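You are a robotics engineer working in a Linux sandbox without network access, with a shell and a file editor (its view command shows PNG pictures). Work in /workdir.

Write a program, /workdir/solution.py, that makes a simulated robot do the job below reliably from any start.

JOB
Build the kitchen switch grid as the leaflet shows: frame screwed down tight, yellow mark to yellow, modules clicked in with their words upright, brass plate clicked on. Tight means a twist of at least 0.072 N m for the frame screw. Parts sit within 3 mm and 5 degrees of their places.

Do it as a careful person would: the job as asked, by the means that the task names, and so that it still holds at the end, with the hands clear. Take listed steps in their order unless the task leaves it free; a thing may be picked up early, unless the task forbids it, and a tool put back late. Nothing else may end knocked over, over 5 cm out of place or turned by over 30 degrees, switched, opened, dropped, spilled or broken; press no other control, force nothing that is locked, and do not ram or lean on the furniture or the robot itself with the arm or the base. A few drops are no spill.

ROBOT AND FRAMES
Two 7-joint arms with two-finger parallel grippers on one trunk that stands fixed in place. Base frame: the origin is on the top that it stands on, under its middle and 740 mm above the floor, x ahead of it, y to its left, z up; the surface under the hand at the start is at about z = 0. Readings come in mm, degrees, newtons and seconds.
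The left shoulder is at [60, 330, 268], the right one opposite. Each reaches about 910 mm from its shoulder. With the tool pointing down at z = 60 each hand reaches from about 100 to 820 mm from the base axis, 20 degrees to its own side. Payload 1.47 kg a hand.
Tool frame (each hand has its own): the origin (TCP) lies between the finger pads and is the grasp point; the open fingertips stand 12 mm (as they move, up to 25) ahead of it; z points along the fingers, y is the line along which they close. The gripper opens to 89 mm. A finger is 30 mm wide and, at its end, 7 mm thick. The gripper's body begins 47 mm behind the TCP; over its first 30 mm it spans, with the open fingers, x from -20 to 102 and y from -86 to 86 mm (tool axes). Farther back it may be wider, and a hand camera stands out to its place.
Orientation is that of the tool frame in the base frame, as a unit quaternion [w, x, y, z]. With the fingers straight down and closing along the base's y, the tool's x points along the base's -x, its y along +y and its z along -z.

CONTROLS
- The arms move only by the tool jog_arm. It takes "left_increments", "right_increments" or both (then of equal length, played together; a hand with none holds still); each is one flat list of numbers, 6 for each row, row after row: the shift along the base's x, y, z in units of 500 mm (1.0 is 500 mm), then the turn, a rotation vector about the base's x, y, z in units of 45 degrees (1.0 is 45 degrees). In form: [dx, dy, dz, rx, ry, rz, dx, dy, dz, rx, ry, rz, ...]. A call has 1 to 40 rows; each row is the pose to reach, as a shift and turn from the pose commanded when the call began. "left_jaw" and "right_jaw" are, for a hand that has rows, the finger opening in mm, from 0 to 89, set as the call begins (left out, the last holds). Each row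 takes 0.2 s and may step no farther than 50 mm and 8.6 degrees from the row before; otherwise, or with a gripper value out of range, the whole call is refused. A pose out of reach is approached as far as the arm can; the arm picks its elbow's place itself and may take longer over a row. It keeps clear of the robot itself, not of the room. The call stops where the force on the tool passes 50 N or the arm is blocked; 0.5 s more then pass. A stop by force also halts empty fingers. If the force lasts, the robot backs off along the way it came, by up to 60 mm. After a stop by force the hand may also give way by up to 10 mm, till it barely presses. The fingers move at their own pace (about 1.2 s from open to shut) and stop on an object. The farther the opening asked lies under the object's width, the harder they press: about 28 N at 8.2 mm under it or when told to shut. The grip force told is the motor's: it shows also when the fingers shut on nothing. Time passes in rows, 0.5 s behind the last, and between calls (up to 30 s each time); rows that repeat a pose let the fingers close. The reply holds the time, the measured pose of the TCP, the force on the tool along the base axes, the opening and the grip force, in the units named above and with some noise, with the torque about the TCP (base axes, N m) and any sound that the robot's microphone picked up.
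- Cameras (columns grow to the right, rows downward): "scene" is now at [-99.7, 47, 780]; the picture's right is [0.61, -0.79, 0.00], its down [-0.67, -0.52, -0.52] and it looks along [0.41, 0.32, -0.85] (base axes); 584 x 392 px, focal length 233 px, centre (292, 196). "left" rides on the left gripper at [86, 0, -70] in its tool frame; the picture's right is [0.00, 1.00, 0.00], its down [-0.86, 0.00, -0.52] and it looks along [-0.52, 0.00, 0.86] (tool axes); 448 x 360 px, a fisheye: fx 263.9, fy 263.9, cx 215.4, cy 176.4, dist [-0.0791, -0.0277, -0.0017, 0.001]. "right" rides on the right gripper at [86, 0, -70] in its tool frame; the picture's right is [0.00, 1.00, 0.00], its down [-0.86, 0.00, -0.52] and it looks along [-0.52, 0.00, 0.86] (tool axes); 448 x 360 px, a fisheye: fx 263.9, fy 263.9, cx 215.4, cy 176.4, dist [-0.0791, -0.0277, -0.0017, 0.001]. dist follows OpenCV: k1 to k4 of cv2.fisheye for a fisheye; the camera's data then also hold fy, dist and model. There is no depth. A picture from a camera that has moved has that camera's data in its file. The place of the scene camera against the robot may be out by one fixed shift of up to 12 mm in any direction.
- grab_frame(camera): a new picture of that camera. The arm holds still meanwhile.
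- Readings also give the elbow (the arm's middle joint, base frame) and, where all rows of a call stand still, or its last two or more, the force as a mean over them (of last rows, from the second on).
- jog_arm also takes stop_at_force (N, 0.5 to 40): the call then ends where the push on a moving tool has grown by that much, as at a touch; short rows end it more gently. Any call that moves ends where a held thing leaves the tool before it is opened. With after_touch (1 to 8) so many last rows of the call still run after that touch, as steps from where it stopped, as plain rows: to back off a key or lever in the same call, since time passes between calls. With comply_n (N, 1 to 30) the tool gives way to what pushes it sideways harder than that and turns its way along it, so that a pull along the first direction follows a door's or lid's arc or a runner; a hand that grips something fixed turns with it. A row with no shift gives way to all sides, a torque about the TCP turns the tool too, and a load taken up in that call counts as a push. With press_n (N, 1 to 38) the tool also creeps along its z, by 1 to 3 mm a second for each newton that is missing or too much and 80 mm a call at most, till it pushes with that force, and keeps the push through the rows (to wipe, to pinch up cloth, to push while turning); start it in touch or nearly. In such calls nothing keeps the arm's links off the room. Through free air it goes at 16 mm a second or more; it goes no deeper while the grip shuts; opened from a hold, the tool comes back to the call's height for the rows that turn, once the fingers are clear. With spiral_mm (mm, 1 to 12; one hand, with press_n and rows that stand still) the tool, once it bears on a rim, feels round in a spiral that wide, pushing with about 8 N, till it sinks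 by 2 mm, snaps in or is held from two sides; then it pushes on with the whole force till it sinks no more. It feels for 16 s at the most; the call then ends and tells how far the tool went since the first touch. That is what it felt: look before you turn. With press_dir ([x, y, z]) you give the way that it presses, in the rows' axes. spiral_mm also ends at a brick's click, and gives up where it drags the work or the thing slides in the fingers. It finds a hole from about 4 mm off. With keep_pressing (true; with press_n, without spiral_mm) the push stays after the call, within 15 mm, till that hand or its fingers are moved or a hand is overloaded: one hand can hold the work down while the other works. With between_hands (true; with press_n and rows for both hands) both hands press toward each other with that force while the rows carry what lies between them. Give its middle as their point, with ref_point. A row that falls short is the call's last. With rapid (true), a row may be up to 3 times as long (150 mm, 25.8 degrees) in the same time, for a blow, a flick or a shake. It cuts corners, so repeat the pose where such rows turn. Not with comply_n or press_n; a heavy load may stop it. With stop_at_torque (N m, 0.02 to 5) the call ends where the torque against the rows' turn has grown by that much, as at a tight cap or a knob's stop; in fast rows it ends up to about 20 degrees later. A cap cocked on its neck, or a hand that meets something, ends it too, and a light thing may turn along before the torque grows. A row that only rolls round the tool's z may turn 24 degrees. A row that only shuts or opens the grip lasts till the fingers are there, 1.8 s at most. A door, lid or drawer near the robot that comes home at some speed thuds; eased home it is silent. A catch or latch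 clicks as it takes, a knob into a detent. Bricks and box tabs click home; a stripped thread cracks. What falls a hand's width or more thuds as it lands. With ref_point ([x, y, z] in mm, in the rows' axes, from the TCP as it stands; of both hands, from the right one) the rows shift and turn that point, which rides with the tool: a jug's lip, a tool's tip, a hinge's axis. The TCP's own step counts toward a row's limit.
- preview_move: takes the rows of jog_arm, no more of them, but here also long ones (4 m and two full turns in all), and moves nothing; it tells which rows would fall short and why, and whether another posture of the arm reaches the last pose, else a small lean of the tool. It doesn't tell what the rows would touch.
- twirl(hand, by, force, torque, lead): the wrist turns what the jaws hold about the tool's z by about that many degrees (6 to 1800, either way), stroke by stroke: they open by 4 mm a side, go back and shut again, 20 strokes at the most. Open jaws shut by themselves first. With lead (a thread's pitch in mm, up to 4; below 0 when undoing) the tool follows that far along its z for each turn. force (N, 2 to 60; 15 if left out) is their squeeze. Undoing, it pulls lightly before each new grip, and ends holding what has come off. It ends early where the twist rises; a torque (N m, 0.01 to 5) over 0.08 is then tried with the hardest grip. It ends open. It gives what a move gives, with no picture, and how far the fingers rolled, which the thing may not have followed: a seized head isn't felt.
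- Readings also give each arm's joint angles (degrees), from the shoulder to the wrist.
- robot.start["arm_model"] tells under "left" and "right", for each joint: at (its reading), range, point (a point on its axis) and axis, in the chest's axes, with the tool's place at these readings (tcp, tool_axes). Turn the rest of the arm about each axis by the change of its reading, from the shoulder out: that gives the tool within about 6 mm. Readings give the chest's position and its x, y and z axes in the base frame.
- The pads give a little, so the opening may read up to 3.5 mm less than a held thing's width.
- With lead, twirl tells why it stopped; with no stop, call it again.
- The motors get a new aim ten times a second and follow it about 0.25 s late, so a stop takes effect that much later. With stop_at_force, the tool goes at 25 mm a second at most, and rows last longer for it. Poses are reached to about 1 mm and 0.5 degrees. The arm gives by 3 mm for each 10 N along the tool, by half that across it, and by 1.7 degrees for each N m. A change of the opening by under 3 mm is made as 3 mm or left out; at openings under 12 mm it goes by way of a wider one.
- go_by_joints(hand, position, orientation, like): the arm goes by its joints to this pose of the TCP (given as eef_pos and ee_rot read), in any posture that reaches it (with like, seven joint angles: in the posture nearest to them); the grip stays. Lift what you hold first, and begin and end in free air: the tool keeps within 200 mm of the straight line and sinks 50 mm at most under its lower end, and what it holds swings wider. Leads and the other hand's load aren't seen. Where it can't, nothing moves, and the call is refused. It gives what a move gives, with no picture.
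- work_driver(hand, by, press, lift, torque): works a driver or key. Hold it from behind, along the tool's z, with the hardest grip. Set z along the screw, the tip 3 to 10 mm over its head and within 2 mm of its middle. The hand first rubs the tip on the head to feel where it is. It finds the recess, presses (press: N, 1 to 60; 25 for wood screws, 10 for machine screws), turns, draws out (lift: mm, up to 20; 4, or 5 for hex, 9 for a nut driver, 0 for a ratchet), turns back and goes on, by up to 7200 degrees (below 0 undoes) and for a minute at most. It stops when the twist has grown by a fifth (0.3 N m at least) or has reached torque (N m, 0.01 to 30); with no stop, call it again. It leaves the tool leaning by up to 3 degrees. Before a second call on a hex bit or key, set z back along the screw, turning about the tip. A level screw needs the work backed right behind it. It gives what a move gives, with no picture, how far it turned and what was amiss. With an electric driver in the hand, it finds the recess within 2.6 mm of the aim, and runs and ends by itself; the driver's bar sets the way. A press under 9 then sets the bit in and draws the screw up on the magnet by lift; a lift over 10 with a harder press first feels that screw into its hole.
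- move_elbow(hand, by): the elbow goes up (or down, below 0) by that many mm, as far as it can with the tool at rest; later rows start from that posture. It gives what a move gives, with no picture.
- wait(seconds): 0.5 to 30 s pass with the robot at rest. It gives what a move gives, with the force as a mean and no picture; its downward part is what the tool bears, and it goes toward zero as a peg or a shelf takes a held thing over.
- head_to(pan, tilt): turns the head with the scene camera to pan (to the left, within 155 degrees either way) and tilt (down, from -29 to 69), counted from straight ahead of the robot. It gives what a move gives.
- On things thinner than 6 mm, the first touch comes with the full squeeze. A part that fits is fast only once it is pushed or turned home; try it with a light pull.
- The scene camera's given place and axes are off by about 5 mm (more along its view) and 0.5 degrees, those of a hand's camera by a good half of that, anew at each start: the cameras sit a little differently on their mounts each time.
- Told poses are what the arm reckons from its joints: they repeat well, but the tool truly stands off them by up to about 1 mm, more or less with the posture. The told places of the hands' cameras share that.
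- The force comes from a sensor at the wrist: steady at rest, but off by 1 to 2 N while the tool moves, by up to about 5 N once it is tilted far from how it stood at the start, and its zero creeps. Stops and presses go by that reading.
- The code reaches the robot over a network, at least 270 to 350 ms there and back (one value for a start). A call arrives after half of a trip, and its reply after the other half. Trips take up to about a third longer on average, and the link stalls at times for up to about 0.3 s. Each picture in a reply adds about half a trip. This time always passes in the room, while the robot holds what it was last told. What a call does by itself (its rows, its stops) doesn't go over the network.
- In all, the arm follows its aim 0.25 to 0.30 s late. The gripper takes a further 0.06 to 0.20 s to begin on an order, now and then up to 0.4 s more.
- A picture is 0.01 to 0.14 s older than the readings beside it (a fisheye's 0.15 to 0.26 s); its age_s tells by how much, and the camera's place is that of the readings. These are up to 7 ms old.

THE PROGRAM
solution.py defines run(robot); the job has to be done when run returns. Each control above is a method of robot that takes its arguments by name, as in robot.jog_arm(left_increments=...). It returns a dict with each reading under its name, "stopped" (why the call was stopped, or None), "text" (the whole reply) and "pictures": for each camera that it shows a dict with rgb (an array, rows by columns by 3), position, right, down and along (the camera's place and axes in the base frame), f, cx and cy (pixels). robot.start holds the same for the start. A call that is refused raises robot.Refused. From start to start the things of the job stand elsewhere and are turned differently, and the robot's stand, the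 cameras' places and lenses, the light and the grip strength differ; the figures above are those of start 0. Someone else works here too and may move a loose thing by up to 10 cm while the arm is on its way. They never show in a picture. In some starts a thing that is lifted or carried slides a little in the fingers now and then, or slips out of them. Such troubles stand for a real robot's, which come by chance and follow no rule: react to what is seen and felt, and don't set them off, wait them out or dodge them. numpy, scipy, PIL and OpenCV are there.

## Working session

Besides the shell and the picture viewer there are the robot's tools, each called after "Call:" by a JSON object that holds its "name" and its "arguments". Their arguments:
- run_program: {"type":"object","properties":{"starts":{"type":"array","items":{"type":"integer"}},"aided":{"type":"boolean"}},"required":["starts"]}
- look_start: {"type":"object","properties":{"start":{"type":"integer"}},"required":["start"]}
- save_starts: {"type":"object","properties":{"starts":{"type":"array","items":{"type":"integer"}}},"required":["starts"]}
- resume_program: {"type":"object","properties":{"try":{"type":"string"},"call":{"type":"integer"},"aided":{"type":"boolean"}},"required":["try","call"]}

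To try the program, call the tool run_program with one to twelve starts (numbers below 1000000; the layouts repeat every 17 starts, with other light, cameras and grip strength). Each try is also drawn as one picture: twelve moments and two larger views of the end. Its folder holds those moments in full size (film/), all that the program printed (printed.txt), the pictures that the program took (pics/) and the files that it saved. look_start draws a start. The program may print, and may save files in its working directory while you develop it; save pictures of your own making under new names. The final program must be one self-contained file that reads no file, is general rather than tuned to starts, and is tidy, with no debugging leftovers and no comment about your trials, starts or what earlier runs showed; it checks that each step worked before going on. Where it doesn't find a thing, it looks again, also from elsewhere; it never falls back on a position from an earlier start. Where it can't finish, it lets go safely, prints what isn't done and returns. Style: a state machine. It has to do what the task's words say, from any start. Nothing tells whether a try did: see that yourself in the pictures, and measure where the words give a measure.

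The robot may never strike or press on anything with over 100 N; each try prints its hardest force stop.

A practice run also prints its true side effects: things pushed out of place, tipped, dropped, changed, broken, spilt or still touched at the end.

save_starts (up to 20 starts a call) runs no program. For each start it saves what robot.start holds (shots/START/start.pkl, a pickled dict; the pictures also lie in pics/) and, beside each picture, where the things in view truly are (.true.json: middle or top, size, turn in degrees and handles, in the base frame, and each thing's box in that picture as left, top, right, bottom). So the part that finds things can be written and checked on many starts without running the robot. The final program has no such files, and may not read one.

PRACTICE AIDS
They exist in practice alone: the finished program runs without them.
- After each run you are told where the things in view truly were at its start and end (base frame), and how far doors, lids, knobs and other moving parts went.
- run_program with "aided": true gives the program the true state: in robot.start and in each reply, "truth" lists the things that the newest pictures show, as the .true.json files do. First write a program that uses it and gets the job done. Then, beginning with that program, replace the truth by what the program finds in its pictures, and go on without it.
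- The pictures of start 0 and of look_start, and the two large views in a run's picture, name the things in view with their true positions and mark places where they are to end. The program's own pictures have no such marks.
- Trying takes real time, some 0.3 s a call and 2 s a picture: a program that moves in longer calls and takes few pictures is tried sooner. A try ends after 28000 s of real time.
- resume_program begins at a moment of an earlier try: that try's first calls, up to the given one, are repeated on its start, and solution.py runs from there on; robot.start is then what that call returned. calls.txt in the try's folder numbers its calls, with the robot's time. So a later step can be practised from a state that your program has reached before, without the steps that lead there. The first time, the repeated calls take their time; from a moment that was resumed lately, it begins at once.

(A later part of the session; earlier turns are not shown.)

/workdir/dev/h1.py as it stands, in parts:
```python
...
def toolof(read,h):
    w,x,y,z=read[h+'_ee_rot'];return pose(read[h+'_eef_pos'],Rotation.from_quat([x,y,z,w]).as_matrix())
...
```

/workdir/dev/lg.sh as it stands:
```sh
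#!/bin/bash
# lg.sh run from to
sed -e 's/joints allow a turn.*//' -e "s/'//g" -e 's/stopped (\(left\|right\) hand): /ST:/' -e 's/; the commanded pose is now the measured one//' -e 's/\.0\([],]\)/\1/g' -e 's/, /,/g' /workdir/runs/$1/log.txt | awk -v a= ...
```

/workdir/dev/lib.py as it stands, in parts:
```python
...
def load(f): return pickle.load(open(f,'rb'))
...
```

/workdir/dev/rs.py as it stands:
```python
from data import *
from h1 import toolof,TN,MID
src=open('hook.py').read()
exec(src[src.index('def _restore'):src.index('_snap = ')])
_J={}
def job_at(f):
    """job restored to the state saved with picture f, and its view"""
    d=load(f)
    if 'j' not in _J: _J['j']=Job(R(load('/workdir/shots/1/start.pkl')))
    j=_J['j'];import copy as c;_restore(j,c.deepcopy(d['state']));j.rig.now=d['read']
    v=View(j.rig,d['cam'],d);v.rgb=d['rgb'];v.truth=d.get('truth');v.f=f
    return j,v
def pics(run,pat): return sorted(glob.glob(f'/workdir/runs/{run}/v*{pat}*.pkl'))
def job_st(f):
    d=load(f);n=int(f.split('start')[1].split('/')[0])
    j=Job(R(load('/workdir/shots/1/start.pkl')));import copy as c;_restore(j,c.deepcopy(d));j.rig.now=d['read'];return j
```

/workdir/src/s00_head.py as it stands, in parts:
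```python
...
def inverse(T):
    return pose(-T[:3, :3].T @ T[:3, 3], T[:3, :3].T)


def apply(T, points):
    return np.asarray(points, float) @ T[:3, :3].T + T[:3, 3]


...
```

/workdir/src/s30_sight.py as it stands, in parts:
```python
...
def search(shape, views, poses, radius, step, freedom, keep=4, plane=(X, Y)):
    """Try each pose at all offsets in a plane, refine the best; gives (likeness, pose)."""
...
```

```bash
cd /workdir/dev; cat > st1.py <<'E'
import re,glob,sys
import numpy as np
for run in sorted(glob.glob(f'/workdir/runs/{sys.argv[1]}_*')):
    L=open(run+'/log.txt').read().split('\n');tag=None;out=[]
    for i,l in enumerate(L):
        if l.startswith('=='): tag=l.split()[1]
        if not tag.startswith('fit_') or not re.search('switch|fuse|neon',tag): continue
        m=re.search(r"\} \[([-\d., ]+)\] F \[([-\d., ]+)\]",l)
        if 'held vs' in l: held=eval(l.split('nominal')[1].split('change')[0])
        if m and "'stop_at_force': 3" in l:
            p=eval(m.group(1));prev=eval(re.search(r"\} \[([-\d., ]+)\] F",L[i-1]).group(1));g=prev[2]-28;t0=p[2]-g;sp=''
        if m and 'spiral' in l: p=eval(m.group(1));sp=f's({p[0]-prev[0]:.1f},{p[1]-prev[1]:.1f})'
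        if m and 'snap' in l:
            p=eval(m.group(1));f=re.search(r"'press_n': (\d+)",l)
            out.append(f"{tag[4:8]} {t0:.0f}{sp} {f and f.group(1)}N {p[2]-g:.1f} [{p[0]-prev[0]:.1f},{p[1]-prev[1]:.1f}] z{held[2]} p{held[4]}")
    print(run[-7:],' | '.join(out))
E
python3 st1.py 028; ./lg.sh 028_start6 655 733 175
```

```text
_start0 oven 18 38N 1.1 [0.6,0.6] z-1.8 p0.0 | hobs 18 38N 2.6 [0.5,-0.3] z-1.3 p-1.1 | frid 16 38N -1.1 [1.0,0.2] z-0.4 p-0.3 | neon 22s(-0.1,-0.5) 38N 0.0 [0.6,-1.0] z0.2 p3.6 | midd 21s(-0.8,-1.4) 38N 1.0 [0.2,-0.8] z-0.5 p-0.8 | righ 16 26N 0.9 [0.3,-0.2] z-0.6 p-2.7
start11 oven 20s(-0.7,0.4) 26N 0.3 [0.6,0.8] z-0.9 p-1.2 | hobs 23s(0.8,-0.6) 26N 2.4 [1.0,-1.5] z-0.8 p1.1 | frid 15 26N 1.0 [0.5,-0.8] z0.2 p-2.1 | neon 16 38N 0.1 [0.6,0.9] z0.0 p-1.2 | midd 16 26N 1.1 [0.5,0.2] z-0.5 p0.3 | righ 16 26N 1.2 [1.1,0.7] z1.0 p1.2
start12 
start15 oven 16 38N -0.6 [0.2,-0.3] z-0.5 p0.5 | hobs 20s(0.4,-0.1) 38N -0.7 [0.4,0.6] z-0.1 p-0.8 | frid 15 26N 0.7 [-0.3,-0.1] z-1.4 p-0.4 | neon 18 26N 2.6 [1.5,-0.4] z-0.0 p1.4 | midd 16 26N 0.7 [0.3,0.1] z-0.2 p0.6 | righ 16 26N 0.6 [0.5,0.8] z-0.4 p1.6
_start3 oven 15 26N 0.5 [-0.4,-0.2] z-0.3 p0.3 | hobs 16 26N 1.0 [0.8,-0.6] z-1.4 p-0.0 | frid 22s(-1.6,-0.1) 26N 2.0 [-0.7,-0.7] z-0.5 p0.2 | neon 21s(0.2,-1.7) 38N -0.1 [-0.1,-0.3] z0.4 p0.6 | midd 20s(-1.3,-1.1) 26N -0.4 [-0.4,-0.2] z-0.3 p-1.5 | righ 16 26N 0.6 [-0.2,0.5] z-0.2 p-2.9
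_start5 oven 21s(1.0,0.3) 38N -0.6 [0.8,1.3] z0.2 p0.3 | hobs 16 26N 1.6 [0.3,0.6] z0.3 p0.6 | frid 16 38N -0.6 [0.2,2.6] z-0.6 p-1.3 | neon 16 26N 1.5 [0.2,0.8] z-0.2 p-0.0 | midd 15 26N 0.0 [-0.6,1.7] z-1.0 p-2.1 | righ 21s(-0.8,1.0) 26N 0.2 [-0.2,1.2] z-0.6 p0.0
_start6 oven 23s(1.3,-1.0) 26N 3.6 [0.5,-2.0] z1.3 p2.3 | oven 24s(0.3,-0.8) 26N 3.6 [0.8,-0.9] z1.6 p3.2 | oven 18 26N 2.9 [0.3,0.2] z1.1 p1.4 | hobs 16 26N 1.6 [-0.3,-0.1] z0.2 p-0.2 | frid 16 26N 0.8 [-0.3,0.2] z0.0 p1.6 | neon 16 26N 0.3 [0.1,-0.3] z-0.7 p0.2 | midd 16 26N 0.7 [0.5,0.6] z0.3 p-2.3 | righ 20s(-0.1,-1.9) 26N -0.1 [0.4,-1.4] z1.1 p1.1
_start8 oven 17 38N -1.0 [0.7,-0.1] z1.2 p0.5 | hobs 16 26N 1.0 [0.1,-1.6] z-1.0 p-1.4 | frid 16 26N 1.0 [0.8,0.8] z-0.6 p0.7 | neon 22s(-0.9,-0.2) 38N 1.2 [0.0,0.0] z0.1 p-1.6 | midd 16 26N 0.5 [0.1,0.6] z-0.5 p-0.5 | righ 21s(-1.1,-0.5) 26N 0.8 [-0.2,-0.2] z-0.1 p0.9
  655 t1648 jog_a l {press_n: 1,comply_n: 1,d: [0,0,0,0,0,0]} [309.1,18,91.8] F [0.1,-0.2,0.6] Tz 0.01 w 32.0  
  656 t1649 jog_a l {left_jaw: 42,d: [0,0,0,0,0,0]} [308.9,18.3,91.3] F [-0.2,0.3,0.2] Tz 0.01 w 42.0  
  657 t1651 jog_a l {d: [-0.3,1.9,74.5,0,0,0]} [308.4,20,165.8] F [-0.2,0.1,0.3] Tz 0.0 w 42.0  
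== pick_brassplate call 657 cpu 67
  661 t1660 jog_a l {left_jaw: 48,d: [0,0,0,0,0,0]} [504.7,331.6,122.4] F [-0.2,0.2,0.4] Tz 0.01 w 48.0  
  662 preview every row is in reach
   grip left fit 38 48 lean 0 [475.6,320.3,31.1] True
  663 snap left
   settle 0.79 rest 0 [0.3,-0,-0.1] 112
  664 t1662 jog_a l {d: [-0.2,0.1,-39.6,0,-0.2,0.1]} [504.1,331.9,83.1] F [0,0.2,0.3] Tz 0.01 w 48.0  
  665 t1666 jog_a l {stop_at_force: 3,d: [-0,-0,-35,0,0,0]} [504.1,331.9,48.3] F [-0.2,0.3,0.2] Tz 0.0 w 48.0  
  666 t1668 jog_a l {left_jaw: 0,d: [0,0,0,0,0,0]} [504.2,331.9,48.5] F [-0.5,0.4,0.2] Tz -0.01 w 38.0  
  667 t1670 jog_a l {d: [0,0,70,0,0,0]} [504.2,331.8,118.5] F [-0.1,0.3,0] Tz 0.01 w 5.2 stopped in row 6 (left hand): the held thing left the tool 
!! TROUBLE Trouble the left hand was stopped: stopped in row 6 (left hand): the held thing left the tool
== recover_brassplate call 667 cpu 68
  668 t1672 wait r {seconds: 0.5} [439,18.7,228.4] F [-1,-0.3,0.6] Tz -0.02 w 88.8  
  669 t1674 jog_a l {left_jaw: 48,d: [0,0,0,0,0,0]} [504.2,331.8,118.4] F [-0.1,0.3,0] Tz 0.01 w 48.4  
== find_brassplate call 669 cpu 68
  671 snap left
   settle 0.7 rest 0 [15.5,-22.3,8.8] 109
  673 snap left
   settle 0.67 rest 0 [0.5,-0.6,-0] 108
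== pick_brassplate call 673 cpu 69
  675 t1687 jog_a l {left_jaw: 48,d: [0,0,0,0,0,0]} [522,326.1,122.5] F [-0.2,0.3,0] Tz 0.01 w 48.4  
  676 preview every row is in reach
   grip left fit 38 48 lean 0 [492.4,316.5,30.8] True
  677 snap left
   settle 0.71 rest 0 [1.9,1.4,0.1] 109
  678 t1689 jog_a l {d: [2.2,1.7,-39.3,0,-0.1,0.8]} [524.2,327.1,83.2] F [0,0.3,0.3] Tz 0.0 w 48.4  
  679 t1694 jog_a l {stop_at_force: 3,d: [-0,-0,-35,0,0,0]} [524.3,327.7,48.7] F [0,0.4,0.9] Tz 0.02 w 48.4  
  680 t1696 jog_a l {left_jaw: 0,d: [0,0,0,0,0,0]} [524.8,329.4,50.6] F [-1,2.4,5.3] Tz -0.03 w 0.0  
  681 t1698 jog_a l {left_jaw: 48,d: [0,0,0,0,0,0]} [524.9,329.5,51] F [-0.2,0.1,0.2] Tz 0.01 w 48.4  
  682 t1700 jog_a l {d: [0.1,0.1,75.4,-0.2,-0,-0.1]} [524.4,327.5,123.7] F [-0.4,0.1,0.2] Tz 0.0 w 48.4  
  683 t1701 jog_a l {d: [0.5,2,2.3,0,0,0]} [524.9,329.7,125.9] F [-0.1,-0.1,0.1] Tz 0.01 w 48.4  
!! TROUBLE Trouble the fingers close to 0.0 mm on the brass plate
== recover_brassplate call 683 cpu 69
  684 t1703 wait r {seconds: 0.5} [439,18.7,228.4] F [-0.8,0,0.7] Tz -0.01 w 88.8  
== pick_brassplate call 684 cpu 69
  686 t1706 jog_a l {left_jaw: 48,d: [0,0,0,0,0,0]} [464.9,308.5,122.7] F [-0.1,0.1,0.3] Tz 0.0 w 48.4  
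  687 preview every row is in reach
   grip left fit 38 48 lean 0 [494.3,317.9,30.9] True
  688 snap left
   settle 0.7 rest 0 [1.2,-6.4,-0.3] 109
  689 t1708 jog_a l {d: [1.7,-7.2,-0.5,-0,0,0.5]} [466.5,301,121.6] F [-0.2,0.2,0.1] Tz 0.0 w 48.4  
  690 t1709 jog_a l {d: [-0,-0,-40,0,0,0]} [466.4,300.9,81.9] F [-0.3,0.3,0.2] Tz 0.01 w 48.4  
  691 t1714 jog_a l {stop_at_force: 3,d: [-0,-0,-35,0,0,0]} [466.2,300.9,46.9] F [0,0.1,0.3] Tz 0.01 w 48.4  
  692 t1716 jog_a l {left_jaw: 0,d: [0,0,0,0,0,0]} [466.2,301,47.1] F [0.1,-0.3,0.2] Tz -0.02 w 38.0  
  693 t1718 jog_a l {d: [0,0,70,0,0,0]} [466.3,301.1,116.8] F [-0.3,0.1,0.1] Tz 0.01 w 5.2 stopped in row 6 (left hand): the held thing left the tool 
!! TROUBLE Trouble the left hand was stopped: stopped in row 6 (left hand): the held thing left the tool
== recover_brassplate call 693 cpu 70
  694 t1719 wait r {seconds: 0.5} [439,18.7,228.5] F [-0.9,-0.1,0.6] Tz -0.02 w 88.8  
  695 t1721 jog_a l {left_jaw: 48,d: [0,0,0,0,0,0]} [466.3,301.1,116.9] F [-0.4,0.2,0.1] Tz 0.01 w 47.6  
== find_brassplate call 695 cpu 70
  697 snap left
   settle 0.78 rest 0 [2.4,-8.1,9] 110
  699 snap left
   settle 0.8 rest 0 [-0.1,-0.2,0] 110
== pick_brassplate call 699 cpu 71
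  701 t1734 jog_a l {left_jaw: 48,d: [0,0,0,0,0,0]} [519,326.8,122.8] F [-0.1,0.2,0.3] Tz 0.0 w 47.6  
  702 preview every row is in reach
   grip left fit 38 48 lean 0 [489.9,316,31] True
  703 snap left
   settle 0.79 rest 0 [0.1,0.1,-0.1] 110
  704 t1736 jog_a l {d: [-0.3,0.1,-40.5,0,-0.2,0.1]} [519.1,326.6,82.1] F [-0.3,0.3,0.2] Tz 0.0 w 47.6  
  705 t1740 jog_a l {stop_at_force: 3,d: [-0,-0,-35,0,0,0]} [518.6,327,46.7] F [-0.2,0,0.2] Tz 0.01 w 47.6  
  706 t1742 jog_a l {left_jaw: 0,d: [0,0,0,0,0,0]} [518.6,327,46.8] F [-0.8,0.4,1.9] Tz 0.0 w 38.0  
  707 t1744 jog_a l {d: [0,0,70,0,0,0]} [518.8,326.9,117.2] F [-0.4,0.2,-1.1] Tz 0.0 w 38.0  
== fit_brassplate call 707 cpu 71
  710 t1750 jog_a l {d: [1.7,0.4,-29.6,0.1,0,-0]} [373,50.5,117] F [-0.2,0.1,-1.1] Tz 0.01 w 38.0  
  711 t1751 jog_a l {d: [-1.7,-0.6,0.4,-0,0.1,-0]} [371,49.4,117.1] F [-0.1,0.1,-0.9] Tz 0.0 w 38.0  
  712 snap left
  713 t1754 jog_a r {right_jaw: 89,d: [0,0,0,0,0,0]} [364,-505.1,295.4] F [-0.9,-0.3,0.8] Tz 0.0 w 88.8  
  715 snap right
   held vs nominal [0.2,0.1,-1.4,0.2,-0.1,-0.1] change [-0.1,-0.2,1.4,0.1,-0.2,0.1] offs [[-0.2,-0.4,-0.5,-0.15],[-0.1,-1.3,-0.5,-0.08]] like [0.66,0.72]
  716 preview every row is in reach
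  717 t1759 jog_a l {d: [-0.3,-0.4,-7.8,-0.2,-0.2,-0.2]} [370.7,49.1,109.4] F [-0.4,0.1,-1.1] Tz 0.0 w 38.0  
  718 t1762 jog_a l {stop_at_force: 3,d: [0,0,-24,-0,-0,-0]} [370.8,48.8,103.4] F [-0.3,0.2,0.4] Tz 0.01 w 38.0 stopped in row 9 (left hand): the force on the tool changed by 
  719 t1763 jog_a l {left_jaw: 44,d: [0,0,0,0,0,0]} [370.8,48.8,103.4] F [-0.1,0.2,0.1] Tz 0.0 w 44.0  
  720 t1765 jog_a l {d: [-0.2,-0.1,40,0,-0.1,-0.5]} [371.1,49,143.6] F [-0.2,0.3,0.2] Tz 0.01 w 44.0  
== secure_brassplate call 720 cpu 71
  721 t1767 jog_a l {left_jaw: 0,d: [0,0,0,0,0,0]} [371.1,49,143.4] F [-0.3,0.2,0.1] Tz 0.0 w 0.0  
  724 t1773 jog_a l {d: [-0.3,0.2,-21,0.1,-0.1,0.1]} [339.3,49.8,109] F [-0.3,0.2,0] Tz 0.01 w 0.0  
  725 t1777 jog_a l {stop_at_force: 3,d: [0,0,-16,0,0,0]} [340.3,49.8,97] F [-0.4,0.2,0.3] Tz 0.01 w 0.0 stopped in row 14 (left hand): the force on the tool changed by as muc
  726 t1778 jog_a l {press_n: 4,comply_n: 2,d: [0,0,0,0,0,0]} [340.3,49.7,96.9] F [0,0,3.6] Tz 0.0 w 0.0  
  727 t1780 jog_a l {press_n: 5,comply_n: 2,d: [0,0,0,0,0,0]} [340.2,49.6,96.9] F [-0.6,2.2,6.2] Tz -0.04 w 0.0  
  728 t1783 jog_a l {press_n: 14,comply_n: 2,d: [0,0,0,0,0,0]} [340.3,49.6,96.7] F [-2,1.9,13.3] Tz -0.03 w 0.0  
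  729 t1785 jog_a l {press_n: 26,comply_n: 3,d: [0,0,0,0,0,0]} [339.7,49.7,95.4] F [-0.2,0.6,24] Tz -0.03 w 0.0  heard: snap
  730 t1788 jog_a l {d: [-1.1,0.5,110,0,0,0]} [334,54.8,191.9] F [-0.1,0.4,0] Tz 0.01 w 0.0  
  731 t1789 jog_a l {d: [4.6,-4.6,13.5,-0.9,-0.9,-0]} [338.6,50,205.2] F [-0.2,0.1,0.1] Tz 0.0 w 0.0  
  732 snap left
== clear call 732 cpu 72
```

```bash
cd /workdir/dev; grep -n -B12 -A14 "TROUBLE" ../runs/028_start0/log.txt | sed -e "s/'//g" -e 's/, /,/g' | cut -c1-170; grep -B3 "left the tool" ../runs/027*/log.txt | sed -e "s/'//g" -e 's/, /,/g' -e 's/.*start//' | cut -c1-170; python3 - <<'E'
from rs import *
for f in pics('028_start6','_ovenswitch'):
    d=load(f);q=[t for t in d['truth'] if 'oven' in t['name']];e=d['state']['things'][4]
    n=int(f.split('/')[-1][1:5])
    if 325<n<400:
        s=''
        if e['hand'] and q:
            tool=toolof(d['read'],e['hand']);s=tool[:3,:3].T@(q[0]['centre']-apply(tool@inverse(e['grip']['tool']),(0,0,-3.5)))
        print(n,[(t['centre'],t['tilt'],t['yaw']) for t in q],s)
E
```

```text
493-  413 t1162 go_by r {} [279.3,-70.2,217.1] F [1.4,-0.7,0.4] Tz 0.18 w 46.0  
494-  414 snap left
495-  415 snap right
496-   held vs nominal [-0.6,-0.0,-0.2,-0.1,-0.0,0.0] change [0.1,0.0,0.6,-0.0,0.0,0.1] offs [[-0.0,-0.0,0.0,-0.0],[0.5,-0.5,-0.4,0.01]] like [0.36,0.47]
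497-  416 t1165 jog_a r {d: [1.2,6.0,-6.8,0.2,-0.2,-0.1]} [280.7,-65.3,210.2] F [1.1,-0.7,0.4] Tz 0.15 w 46.0  
498-  417 t1169 jog_a r {stop_at_force: 4,d: [0.1,43.3,-48.5,-0.0,-0.0,0.0]} [281.1,-21.5,161.8] F [1.5,-0.2,0.1] Tz 0.18 w 46.0  
499-  418 t1171 jog_a r {right_jaw: 0.0,d: [0.0,0.0,0.0,-0.0,-0.0,0.0]} [280.8,-21.6,162.6] F [0.4,-0.5,0.9] Tz 0.29 w 32.0  
500-  419 t1173 jog_a l {left_jaw: 52.0,d: [0.0,0.0,0.0,0.0,0.0,0.0]} [280.4,21.0,138.1] F [-0.6,-0.7,0.8] Tz 0.06 w 52.0  
501-  420 t1175 jog_a l {d: [0.2,49.8,56.2,0.0,-0.0,-0.1]} [280.1,70.6,193.9] F [-0.4,-0.7,0.9] Tz 0.04 w 52.0  
502-== fit_rightfuse call 420 cpu 59
503-  421 t1178 go_by l {} [405.2,391.2,295.2] F [0.0,0.3,0.2] Tz 0.0 w 52.0  
504-  422 t1180 go_by r {} [257.1,124.9,199.2] F [-3.5,1.5,0.2] Tz 0.02 w 0.0 stopped (right hand): the held thing left the tool; the commanded pose is now the measured o
505:!! TROUBLE Trouble the right arm was stopped on its way: stopped (right hand): the held thing left the tool; the commanded pose is now the measured one
506-== recover_rightfuse call 422 cpu 59
507-  423 t1181 wait r {seconds: 0.5} [263.9,121.9,200.2] F [0.1,-0.6,0.8] Tz -0.01 w 0.0  
508-  424 t1183 jog_a r {right_jaw: 46.0,d: [0.0,0.0,0.0,0.0,0.0,0.0]} [263.9,121.9,200.2] F [0.1,-0.6,0.7] Tz -0.01 w 45.6  
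509-== find_rightfuse call 424 cpu 59
510-  425 t1186 go_by r {} [362.9,-506.0,295.3] F [0.3,-0.4,0.7] Tz 0.02 w 45.6  
511-  426 t1192 go_by l {} [277.6,127.3,197.0] F [0.4,-0.4,0.0] Tz -0.02 w 52.0  
512-  427 snap left
513-   settle 0.41 rest 0 [1.3,-2.9,-9.5] -61
514-  428 t1200 go_by l {} [157.8,145.7,74.5] F [0.3,0.4,0.2] Tz 0.01 w 52.0  
515-  429 snap left
516-   settle 0.46 rest 0 [-0.7,0.2,0.0] -62
517-== pick_rightfuse call 429 cpu 59
518-  430 t1206 go_by l {} [164.4,157.8,100.6] F [0.0,0.1,-0.2] Tz 0.01 w 52.0  
519-  431 t1207 jog_a l {left_jaw: 44.0,d: [0.0,0.0,0.0,0.0,0.0,0.0]} [164.4,157.8,100.6] F [0.0,0.2,-0.1] Tz 0.01 w 44.0  
2/log.txt-  128 t383 jog_a r {d: [-0.4,0.2,68.3,-0.1,-0.0,0.1]} [176.1,80.2,94.0] F [0.1,0.0,0.3] Tz -0.01 w 4.1  right joints allow a turn about the tools z of: [150.0,-
2/log.txt-== hand_over_rightscrew call 128 cpu 26
2/log.txt-  129 t385 jog_a l {left_jaw: 22.0,d: [0.0,0.0,0.0,0.0,0.0,0.0]} [363.9,505.0,295.5] F [0.1,0.4,0.5] Tz 0.0 w 22.0  left joints allow a turn about the tools z o
2/log.txt:  130 t387 go_by r {} [195.0,59.0,107.8] F [2.1,-1.2,0.4] Tz -0.01 w 0.0 stopped (right hand): the held thing left the tool; the commanded pose is now the measu
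2/log.txt:!! TROUBLE Trouble the right arm was stopped on its way: stopped (right hand): the held thing left the tool; the commanded pose is now the measured one
329 [([370.0, 80.0, 87.0], 3, -90.0)] [-0.7   0.09  4.94]
332 [([370.0, 80.0, 87.0], 3, -90.0)] [-0.7  -0.11  5.24]
347 [([371.0, 81.0, 89.0], 5, -90.0)] [ 0.38 -1.15  4.96]
350 [([370.0, 81.0, 89.0], 5, -90.0)] [ 0.58 -1.15  4.95]
370 [([339.0, 284.0, 13.0], 83, -103.0)] 
372 [([339.0, 284.0, 13.0], 83, -103.0)] 
374 [([339.0, 284.0, 13.0], 83, -103.0)] 
376 [([339.0, 284.0, 13.0], 83, -103.0)] 
378 [([339.0, 284.0, 13.0], 83, -103.0)] 
380 [([339.0, 284.0, 13.0], 83, -103.0)] 
382 [([339.0, 284.0, 13.0], 83, -103.0)] 
384 [([339.0, 284.0, 13.0], 83, -103.0)] 
386 [([339.0, 284.0, 13.0], 83, -103.0)] 
388 [([339.0, 284.0, 13.0], 83, -103.0)] 
390 [([339.0, 284.0, 13.0], 83, -103.0)] 
392 [([339.0, 284.0, 13.0], 83, -103.0)] 
394 [([339.0, 284.0, 13.0], 83, -103.0)] 
399 [([339.0, 284.0, 13.0], 83, -103.0)] 
```

```bash
cd /workdir; wc -l src/*.py; cat dev/build.sh; cat src/s00_head.py src/s10_arm.py
```

```text
   92 src/s00_head.py
  118 src/s10_arm.py
  299 src/s20_rig.py
  276 src/s30_sight.py
  199 src/s40_things.py
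  301 src/s50_bench.py
  232 src/s60_hands.py
  188 src/s70_fit.py
  176 src/s80_job.py
 1881 total
#!/bin/bash
# build.sh [dev|final] [state.st STATE]
cd /workdir
if [ "$1" = final ]; then cat src/s*.py > solution.py; else cat src/s*.py dev/hook.py > solution.py; fi
if [ -n "$2" ]; then python3 - "$2" "$3" <<'PY'
import sys,pickle,base64
s=open('solution.py').read();b=base64.b64encode(pickle.dumps((pickle.load(open(sys.argv[1],'rb')),sys.argv[2]))).decode()
open('solution.py','w').write(s.replace('_RESUME = None',f'_RESUME = "{b}"'))
PY
fi
python3 -m py_compile solution.py && wc -l solution.py
"""Builds the kitchen switch grid: frame, two screws, six modules, brass plate.

Screws, modules and the driver lie on their sides, so one hand picks each up and hands it
to the other, which takes it end-on and fits it from above.  Lengths are in mm, angles in
degrees.  The box frame has x along a row of modules and y toward the yellow mark.
"""
import copy
import itertools
import re
from dataclasses import dataclass, replace
from enum import Enum, auto

import cv2
import numpy as np
from scipy.spatial.transform import Rotation

HANDS = ('left', 'right')
OTHER = {'left': 'right', 'right': 'left'}
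X, Y, Z = np.eye(3)


class Trouble(Exception):
    """A step did not work out; the state machine decides what to do about it."""


class Refusal(Trouble):
    """The robot would not make a move."""


class Askew(Trouble):
    """A thing lies so badly in the fingers that it has to be taken anew."""


# ---------------------------------------------------------------- poses (4 x 4 matrices)

def unit(v):
    v = np.asarray(v, float)
    return v / (np.linalg.norm(v, axis=-1, keepdims=True) + 1e-12)


def pose(position=(0, 0, 0), axes=None):
    T = np.eye(4)
    T[:3, 3] = position
    if axes is not None:
        T[:3, :3] = axes
    return T


def shift(x=0.0, y=0.0, z=0.0):
    return pose((x, y, z))


def turn(axis, degrees):
    return pose(axes=cv2.Rodrigues(unit(axis) * np.radians(degrees))[0])


def flat(x, y, yaw, z=0.0):
    return shift(x, y, z) @ turn(Z, yaw)


def inverse(T):
    return pose(-T[:3, :3].T @ T[:3, 3], T[:3, :3].T)


def apply(T, points):
    return np.asarray(points, float) @ T[:3, :3].T + T[:3, 3]


def heading(v):
    return float(np.degrees(np.arctan2(v[1], v[0])))


def wrap(degrees, period=360.0):
    return (degrees + period / 2) % period - period / 2


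def turn_between(A, B):
    """Rotation vector in degrees, about the base axes, that takes pose A to pose B."""
    return np.degrees(Rotation.from_matrix(B[:3, :3] @ A[:3, :3].T).as_rotvec())


def apart(A, B):
    return np.linalg.norm(A[:3, 3] - B[:3, 3]), np.linalg.norm(turn_between(A, B))


def down(position, yaw, tilt=0.0):
    """Tool pointing down with its camera looking along yaw; tilt leans the fingers that way."""
    return flat(*position[:2], yaw, position[2]) @ turn(Y, 180 - tilt)


def span(low, high, step):
    return np.arange(low, high + step / 2, step)


# ---------------------------------------------------------------- the robot's own shape

def chain(link, a, b, radius, count):
    return [(link, *p, radius) for p in np.linspace(a, b, count)]


# Balls (link, x, y, z, radius) that fill the right arm standing straight up; the left mirrors it.
ARM_BALLS = np.array(
    chain(0, (0, 0, 20), (0, 0, 140), 50, 4) + chain(1, (0, 0, 185), (0, 0, 268), 50, 3)
    + chain(2, (0, 72, 268), (0, 80, 385), 48, 4) + chain(2, (0, 40, 385), (0, 0, 385), 46, 2)
    + chain(2, (0, 0, 425), (0, 0, 465), 46, 2) + chain(3, (5, 0, 505), (52, 0, 561), 46, 3)
    + chain(4, (52, -68, 561), (-25, -72, 695), 46, 4) + chain(4, (-25, -35, 695), (-25, 0, 700), 43, 2)
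    + chain(5, (-25, 0, 745), (-25, 0, 785), 42, 2) + chain(5, (-25, -35, 825), (-25, -62, 903), 36, 3)
    + chain(6, (-25, -5, 903), (-60, 10, 903), 42, 2) + chain(6, (-101, 0, 890), (-101, 0, 980), 42, 4))
CAMERA = pose((86.3, 0, -69.9), np.transpose([(0, 1, 0), (-0.8557, 0, -0.5175), (-0.5175, 0, 0.8557)]))


def camera_pose(picture):
    axes = np.transpose([picture[axis] for axis in ('right', 'down', 'along')])
    return pose(picture['position'], Rotation.from_matrix(axes).as_matrix())


def finger_reach(opening):
    """How far the fingertips stand ahead of the TCP."""
    return float(np.interp(opening, (0, 20, 34, 45, 60, 75, 89), (23.6, 24.4, 24, 22.8, 20.2, 16.5, 11.4)))


def hand_balls(opening):
    """Balls (x, y, z, radius) in the tool frame that fill the gripper and its camera."""
    tip, half = finger_reach(opening), opening / 2
    balls = [(0, y, z, r) for y, z, r in ((0, -135, 42), (-18, -112, 38), (18, -112, 38), (0, -75, 26),
                                          (-32, -78, 26), (32, -78, 26))]
    balls += [(86, 0, -70, 21), (70, 0, -100, 14), (50, 0, -125, 14)]
    for side in (-1, 1):
        balls += [(x, side * (half + 3.5), tip - 3.5, 3.5) for x in (-11.5, -6, 0, 6, 11.5)]
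        balls += [(x, side * (half + 5.5), tip - z, 5.5) for x in (-9.5, 0, 9.5) for z in (14, 25, 36)]
        balls += [(x, side * (half + out), tip - z, 12) for x in (-6, 6)
                  for out, z in ((14, 50), (28, 60), (26 - half / 4, 80))]
    return np.array(balls, float)


POST_BALLS = np.array([(0, 0, 20, 52), (0, 0, 60, 40), (45, 0, 95, 28), (10, 0, 100, 32)]
                      + [(*p, 24) for p in np.linspace((0, 0, 130), (-150, 0, 760), 20)], float)


class Arm:
    """Kinematics of one arm, for many postures at once."""

    def __init__(self, model, chest):
        self.limits = np.array(model['range'], float)
        self.points = np.array(model['point']) + chest
        self.axes = unit(model['axis'])
        self.tool = pose(np.array(model['tcp']) + chest,
                         Rotation.from_matrix(np.transpose(model['tool_axes'])).as_matrix())
        upright = self.links(-np.array([model['at']], float))[0]
        self.points = np.array([apply(T, p) for T, p in zip(upright, self.points)])
        self.axes = np.array([T[:3, :3] @ a for T, a in zip(upright, self.axes)])
        self.tool = upright[7] @ self.tool
        self.foot = self.points[0] * (1, 1, 0)
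        self.sense = np.sign(self.axes.sum(1))

    def links(self, q):
        """Motion of the foot and the seven links away from the upright posture."""
        a = np.radians(q)[..., None, None]
        K = np.cross(np.eye(3), self.axes[:, None, :])
        R = np.eye(3) + np.sin(a) * K + (1 - np.cos(a)) * (K @ K)
        T = np.tile(np.eye(4), (len(q), 8, 1, 1))
        T[:, 1:, :3, :3] = R
        T[:, 1:, :3, 3] = self.points - np.einsum('njab,jb->nja', R, self.points)
        for j in range(2, 8):
            T[:, j] = T[:, j - 1] @ T[:, j]
        return T

    def tcp(self, q):
        return self.links(np.array([q], float))[0, 7] @ self.tool

    def solve(self, goals, start=None, swing=0.0):
        """Joint angles for the tool poses, and which of them are reached within the limits."""
        goals = np.asarray(goals)
        if start is None:
            out = goals[:, :3, 3] - 200 * goals[:, :3, 2] - self.foot
            q = np.tile([0, -15, swing, 130, 0, 65, 0.0], (len(goals), 1))
            q[:, 0] = np.degrees(np.arctan2(out[:, 1], out[:, 0])) * self.sense[0] - 0.8 * swing
            now = self.links(q)[:, 7] @ self.tool
            x = np.einsum('nab,na->nb', now[:, :3, :3], goals[:, :3, 0])
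            q[:, 6] = np.degrees(np.arctan2(x[:, 1], x[:, 0])) * self.sense[6]
        else:
            q = np.array(np.broadcast_to(start, (len(goals), 7)), float)
        for _ in range(22):
            T = self.links(q)
            now = T[:, 7] @ self.tool
            axes = np.einsum('njab,jb->nja', T[:, :7, :3, :3], self.axes)
            points = np.einsum('njab,jb->nja', T[:, :7, :3, :3], self.points) + T[:, :7, :3, 3]
            twist = Rotation.from_matrix(goals[:, :3, :3] @ now[:, :3, :3].transpose(0, 2, 1)).as_rotvec()
            error = np.c_[goals[:, :3, 3] - now[:, :3, 3], 200 * twist]
            J = np.concatenate([np.cross(axes, now[:, None, :3, 3] - points), 200 * axes], 2)
            J[:, 2] = 0
            step = J @ np.linalg.solve(J.transpose(0, 2, 1) @ J + 60 * np.eye(6), error[..., None])
            step = np.degrees(step[..., 0])
            q += step / np.maximum(1, np.abs(step).max(1, keepdims=True) / 25)
            q[:, 1::2] = np.clip(q[:, 1::2], self.limits[1::2, 0] + (3, 28, 3), self.limits[1::2, 1] - 3)
        if start is None:
            q[:, ::2] = wrap(q[:, ::2])
        return q, (np.linalg.norm(error, axis=1) < 0.7) & (np.abs(q[:, ::2]) < 168).all(1)

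    def balls(self, q, opening, load=None):
        """Centres, radii and link numbers of the balls of arm, gripper (7) and load (8)."""
        T = self.links(np.atleast_2d(q))
        hand = hand_balls(opening)
        link = np.r_[ARM_BALLS[:, 0], [7] * len(hand)]
        if load is not None:
            hand, link = np.r_[hand, load], np.r_[link, [8] * len(load)]
        centres = np.r_[ARM_BALLS[:, 1:4] * (1, self.sense[0], 1) + self.foot, apply(self.tool, hand[:, :3])]
        T = T[:, np.minimum(link, 7).astype(int)]
        centres = np.einsum('nkab,kb->nka', T[..., :3, :3], centres) + T[..., :3, 3]
        return centres, np.r_[ARM_BALLS[:, 4], hand[:, 3]], link
```

```bash
cd /workdir; cat src/s20_rig.py
```

```text
# ---------------------------------------------------------------- moving the arms

SELF_GAP = 10.0    # between parts of the robot
ROOM_GAP = 22.0    # between a travelling arm and the things on the table

# Postures for the arm that is not needed; the last ones turn its shoulder housing away.
PARKS = np.array([(a, -25, 0, 130, 0, 75, 0) for a in (-30, -10, -50, 10, 30)]
                 + [(s, 0, a - s, 108, 0, 72, 0) for s in (-110, -155, 125) for a in (-25, 0, -45)
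                    if abs(a - s) < 165], float)


class Room:
    """The things to keep clear of, as boxes: name -> list of (pose of the middle, half size)."""

    def __init__(self):
        self.boxes = {}

    def put(self, name, T, boxes):
        self.boxes[name] = [(T @ pose(np.add(low, high) / 2), np.subtract(high, low) / 2) for low, high in boxes]

    def drop(self, name):
        self.boxes.pop(name, None)

    def distance(self, points, skip=()):
        nearest = np.full(points.shape[:-1], 999.0)
        for name, boxes in self.boxes.items():
            for T, half in () if name in skip else boxes:
                out = np.abs((points - T[:3, 3]) @ T[:3, :3]) - half
                d = np.linalg.norm(np.maximum(out, 0), axis=-1) + np.minimum(out.max(-1), 0)
                nearest = np.minimum(nearest, d)
        return nearest


def ball_gap(centres, radii, others, other_radii):
    """Least gap between the balls of each posture and some fixed balls."""
    d2 = (centres ** 2).sum(-1)[..., None] + (others ** 2).sum(-1)[..., None, :] \
        - 2 * centres @ np.swapaxes(others, -1, -2)
    return (np.sqrt(np.maximum(d2, 0)) - radii[:, None] - other_radii).min((-1, -2))


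def clicks(reply):
    return bool(re.search('snap|click', reply['text']))


class Rig:
    """The robot's controls, with poses as matrices and paths that keep clear of the room."""

    def __init__(self, robot):
        self.robot, self.now, self.room = robot, robot.start, Room()
        chest = np.array(self.now['chest position'])
        self.arms = {h: Arm(self.now['arm_model'][h], chest) for h in HANDS}
        self.aim = {h: self.tool(h) for h in HANDS}
        self.load = dict.fromkeys(HANDS)
        # A hand camera's told pose is off by a shift in the base frame and by a small pose on its mount.
        self.camera_shift = {h: (camera_pose(self.now['pictures'][h]) @ inverse(CAMERA) - self.tool(h))[:3, 3]
                             for h in HANDS}
        self.mounts = {camera: np.eye(4) for camera in (*HANDS, 'scene')}

    def call(self, control, **arguments):
        try:
            reply = getattr(self.robot, control)(**arguments)
        except self.robot.Refused as refusal:
            raise Refusal(f'{control} was refused: {refusal}') from None
        if 'left_eef_pos' in reply:
            self.now = reply
        return reply

    def tool(self, hand):
        w, x, y, z = self.now[hand + '_ee_rot']
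        return pose(self.now[hand + '_eef_pos'], Rotation.from_quat([x, y, z, w]).as_matrix())

    def joints(self, hand):
        return np.array(self.now[hand + '_joint angles'], float)

    def width(self, hand):
        return self.now[hand + '_grip_width']

    def balls(self, hand, q=None, opening=None):
        return self.arms[hand].balls(self.joints(hand) if q is None else q,
                                     self.width(hand) if opening is None else opening, self.load[hand])

    # -- clearances

    def room_gap(self, hand, q, opening=None, skip=()):
        centres, radii, link = self.balls(hand, q, opening)
        centres, radii = centres[:, link > 2], radii[link > 2]
        over_table = centres[..., 2] + 6 * (radii < 6)    # the fingertips may go down to the table
        return (np.minimum(self.room.distance(centres, skip), over_table) - radii).min(1)

    def body_gap(self, hand, q, opening=None):
        """Gap to the post, to the other arm's foot and to the arm's own lower links."""
        centres, radii, link = self.balls(hand, q, opening)
        fixed = np.r_[POST_BALLS, ARM_BALLS[ARM_BALLS[:, 0] < 2, 1:] + np.r_[self.arms[OTHER[hand]].foot, 0]]
        return np.minimum(ball_gap(centres[:, link > 2], radii[link > 2], fixed[:, :3], fixed[:, 3]),
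                          ball_gap(centres[:, link > 5], radii[link > 5], centres[:, link < 3], radii[link < 3]))

    def arm_gap(self, hand, q, other_q=None, opening=None):
        centres, radii, link = self.balls(hand, q, opening)
        others, other_radii, _ = self.balls(OTHER[hand], other_q)
        return ball_gap(centres[:, link > 1], radii[link > 1], others[0], other_radii)

    def postures(self, hand, goals, opening=None, skip=(), gap=4.0, loaded=True):
        """For each run of tool poses (goals[i][j]): joint angles, and their worth (below 0: unfit)."""
        goals = np.asarray(goals)
        arm, load = self.arms[hand], self.load[hand]
        self.load[hand] = load if loaded else None
        best, worth = np.zeros((*goals.shape[:2], 7)), np.full(len(goals), -999.0)
        for swing in (0, 30, -30):
            todo = np.flatnonzero(worth < 8)
            if not len(todo):
                break
            q, run, value = None, [], np.full(len(todo), 25.0)
            for j in range(goals.shape[1]):
                q, reached = arm.solve(goals[todo, j], q, swing)
                value = np.min([value, np.where(reached, 164 - np.abs(q[:, 6]), -99), 2 * (arm.limits[3, 1] - 5 - q[:, 3]),
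                                (self.body_gap(hand, q, opening) - SELF_GAP) / 2.5,
                                4 * (self.room_gap(hand, q, opening, skip) - gap)], 0)
                run.append(q)
            better = value > worth[todo] + (3 if swing else 0) * (worth[todo] > 0)
            best[todo[better]], worth[todo[better]] = np.stack(run, 1)[better], value[better]
        self.load[hand] = load
        return best, worth

    # -- long moves, by the joints

    def leg_is_clear(self, hand, a, b, room_gap):
        q = np.linspace(a, b, 3 + int(np.abs(b - a).max() / 5))
        tcp = (self.arms[hand].links(q)[:, 7] @ self.arms[hand].tool)[:, :3, 3]
        if (np.linalg.norm(tcp - np.linspace(tcp[0], tcp[-1], len(q)), axis=1).max() > 160
                or tcp[:, 2].min() < min(tcp[0, 2], tcp[-1, 2]) - 25):
            return False
        from_ends = np.linalg.norm(tcp[:, None] - tcp[[0, -1]], axis=2)
        for gap, wanted in ((self.room_gap, room_gap), (self.body_gap, SELF_GAP + 6), (self.arm_gap, SELF_GAP + 12)):
            g = gap(hand, q)
            if (g < np.minimum(wanted, (g[[0, -1]] - 1.5 + 0.04 * from_ends).min(1))).any():
                return False
        return True

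    def route(self, hand, goal):
        """The cheapest chain of clear joint moves to a posture, or None."""
        arm, here = self.arms[hand], self.joints(hand)
        if self.leg_is_clear(hand, here, goal, ROOM_GAP):
            return [goal]
        nodes = [here, goal]
        for q in (here, goal):
            T = arm.tcp(q)
            moves = [shift(z=70), shift(z=160), pose(-70 * T[:3, 2])]
            moves += [pose(70 * np.array([np.cos(a), np.sin(a), 0.7])) for a in np.radians(range(0, 360, 60))]
            lifted, reached = arm.solve([m @ T for m in moves], q)
            nodes += list(lifted[reached])
        for azimuth in range(-40, 101, 28):
            for lean, bend in ((-25, 125), (5, 95)):
                nodes.append(np.array([azimuth, lean, 0, bend, 0, 180 - lean - bend, (here[6] + goal[6]) / 2]))
        nodes = np.array(nodes)
        free = np.min([self.room_gap(hand, nodes), self.body_gap(hand, nodes), self.arm_gap(hand, nodes)], 0)
        nodes = nodes[(free > SELF_GAP + 8) | (np.arange(len(nodes)) < 2)]
        cost = np.abs(nodes[:, None] - nodes) @ [1, 1, 0.5, 1, 0.3, 0.3, 0.2] + 40
        frontier, done = [(cost[0, j] + cost[j, 1], cost[0, j], [0, j]) for j in range(2, len(nodes))], {0}
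        while frontier:
            frontier.sort(key=lambda entry: -entry[0])
            _, spent, path = frontier.pop()
            i = path[-1]
            if i in done or not self.leg_is_clear(hand, nodes[path[-2]], nodes[i], ROOM_GAP):
                continue
            if i == 1:
                return list(nodes[path[1:]])
            done.add(i)
            frontier += [(spent + cost[i, j] + cost[j, 1] * (j != 1), spent + cost[i, j], path + [j])
                         for j in range(len(nodes)) if j not in done]
        return None

    def follow(self, hand, route, splits=3):
        """Go through some postures; a leg that the robot refuses in one piece is made in halves."""
        for q in route:
            T, here = self.arms[hand].tcp(q), self.joints(hand)
            x, y, z, w = Rotation.from_matrix(T[:3, :3]).as_quat().tolist()
            try:
                stopped = self.call('go_by_joints', hand=hand, position=T[:3, 3].tolist(), orientation=[w, x, y, z],
                                    like=q.tolist())['stopped']
            except Refusal:
                if not splits or np.abs(q - here).max() < 20:
                    raise
                self.follow(hand, [(here + q) / 2, q], splits - 1)
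                continue
            self.aim[hand] = self.tool(hand)
            if stopped:
                raise Trouble(f'the {hand} arm was stopped on its way: {stopped}')

    def park(self, hand, busy, opening=None):
        """Move this arm to where it leaves most room for the postures 'busy' of the other."""
        parks = PARKS.copy()
        parks[:, 6] = np.clip(self.joints(hand)[6], -130, 130)
        parks = parks[self.room_gap(hand, parks) > ROOM_GAP]
        gaps = np.array([self.arm_gap(OTHER[hand], busy, q, opening).min() for q in parks])
        enough = min(70, gaps.max(initial=0) - 4)
        for i in np.argsort(-np.minimum(gaps, enough), kind='stable')[:5]:
            if np.abs(parks[i] - self.joints(hand)).max() < 12:
                return
            route = self.route(hand, parks[i])
            if route:
                return self.follow(hand, route)

    def travel(self, hand, run, opening=None, together=False):
        """Go to the first of some postures; unless they work together, the other arm makes room for all."""
        run = np.atleast_2d(run)
        if not together and self.arm_gap(hand, run, opening=opening).min() < 45:
            self.park(OTHER[hand], run, opening)
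            if self.arm_gap(hand, run, opening=opening).min() < SELF_GAP:
                raise Trouble(f'the other arm cannot make room for the {hand} one')
        route = self.route(hand, run[0])
        if not route and not together:
            self.park(OTHER[hand], np.r_[run, np.linspace(self.joints(hand), run[0], 8)], opening)
            route = self.route(hand, run[0])
        if not route:
            raise Trouble(f'no clear way for the {hand} arm')
        self.follow(hand, route)

    def reach(self, hand, runs, opening=None, skip=(), gap=4.0, together=False):
        """Travel to the start of the first of several runs of tool poses that the arm can do."""
        q, worth = self.postures(hand, runs, opening, skip, gap)
        if together:
            worth = np.minimum(worth, (self.arm_gap(hand, q[:, 0], opening=opening) - 3 * SELF_GAP) / 4)
        trouble = Trouble(f'out of reach of the {hand} arm')
        for i in np.argsort(-np.minimum(worth, 8), kind='stable')[:4]:
            if worth[i] > 0:
                try:
                    self.travel(hand, q[i], opening, together)
                    return i
                except Trouble as refusal:
                    trouble = refusal
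        raise trouble

    # -- short moves, in a straight line

    def rows(self, hand, goal, step, hold=0):
        start = self.aim[hand]
        way, rotation = goal[:3, 3] - start[:3, 3], turn_between(start, goal)
        count = int(np.clip(np.ceil(max(np.linalg.norm(way) / step, np.linalg.norm(rotation) / 7)), 1, 40 - hold))
        rows = np.outer(np.minimum(np.arange(1, count + hold + 1) / count, 1), np.r_[way / 500, rotation / 45])
        return {hand + '_increments': rows.ravel().tolist()}

    def allows(self, hand, goal):
        """Whether the robot would make this straight move in full."""
        return 'fall short' not in self.call('preview_move', **self.rows(hand, goal, 25))['text']

    def jog(self, hand, goal=None, step=30.0, hold=0, jaw=None, **options):
        goal = self.aim[hand] if goal is None else goal
        if jaw is not None:
            options[hand + '_jaw'] = float(jaw)
        reply = self.call('jog_arm', **self.rows(hand, goal, step, hold), **options)
        missed = reply['stopped'] or 'press_n' in options or apart(goal, self.tool(hand))[0] > 1.5
        self.aim[hand] = self.tool(hand) if missed else goal
        return reply

    def move(self, hand, goal, step=30.0):
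        """A straight move through free air that has to arrive."""
        for _ in range(3):
            reply = self.jog(hand, goal, step, 1)
            off, angle = apart(goal, self.tool(hand))
            if reply['stopped']:
                raise Trouble(f'the {hand} hand was stopped: {reply["stopped"]}')
            if off < 1.5 and angle < 1.2:
                return
            self.aim[hand] = self.tool(hand)
        if off > 4 or angle > 3:
            raise Trouble(f'the {hand} hand falls short by {off:.0f} mm')

    def touch(self, hand, goal, force=3.0, step=2.0):
        """Feel along a straight line; tells whether the hand met something."""
        return bool(self.jog(hand, goal, step, stop_at_force=force)['stopped'])

    def jaws(self, hand, opening):
        self.jog(hand, hold=2, jaw=opening)
        return self.width(hand)

    def press(self, hand, force, rows, give=2.0):
        """Push along the fingers without side load; tells whether something clicked."""
        return clicks(self.jog(hand, hold=rows, press_n=force, comply_n=give))

    def rub(self, hand, radius, force):
        """Go once round a level circle while pressing."""
        angles = np.radians(span(0, 360, 30))
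        rows = np.zeros((len(angles) + 2, 6))
        rows[:-2, :2] = radius / 500 * np.c_[np.cos(angles), np.sin(angles)]
        self.call('jog_arm', **{hand + '_increments': rows.ravel().tolist()}, press_n=force)
        self.aim[hand] = self.tool(hand)

    def ease(self, hand):
        """Take the load off a hand that presses, without moving what it holds."""
        for _ in range(3):
            if np.linalg.norm(self.now[hand + '_force']) < 5:
                return
            self.press(hand, 1, 3, give=1)

    def over(self, hand, goal):
        """How far the tool stands above a pose."""
        return self.tool(hand)[2, 3] - goal[2, 3]
```

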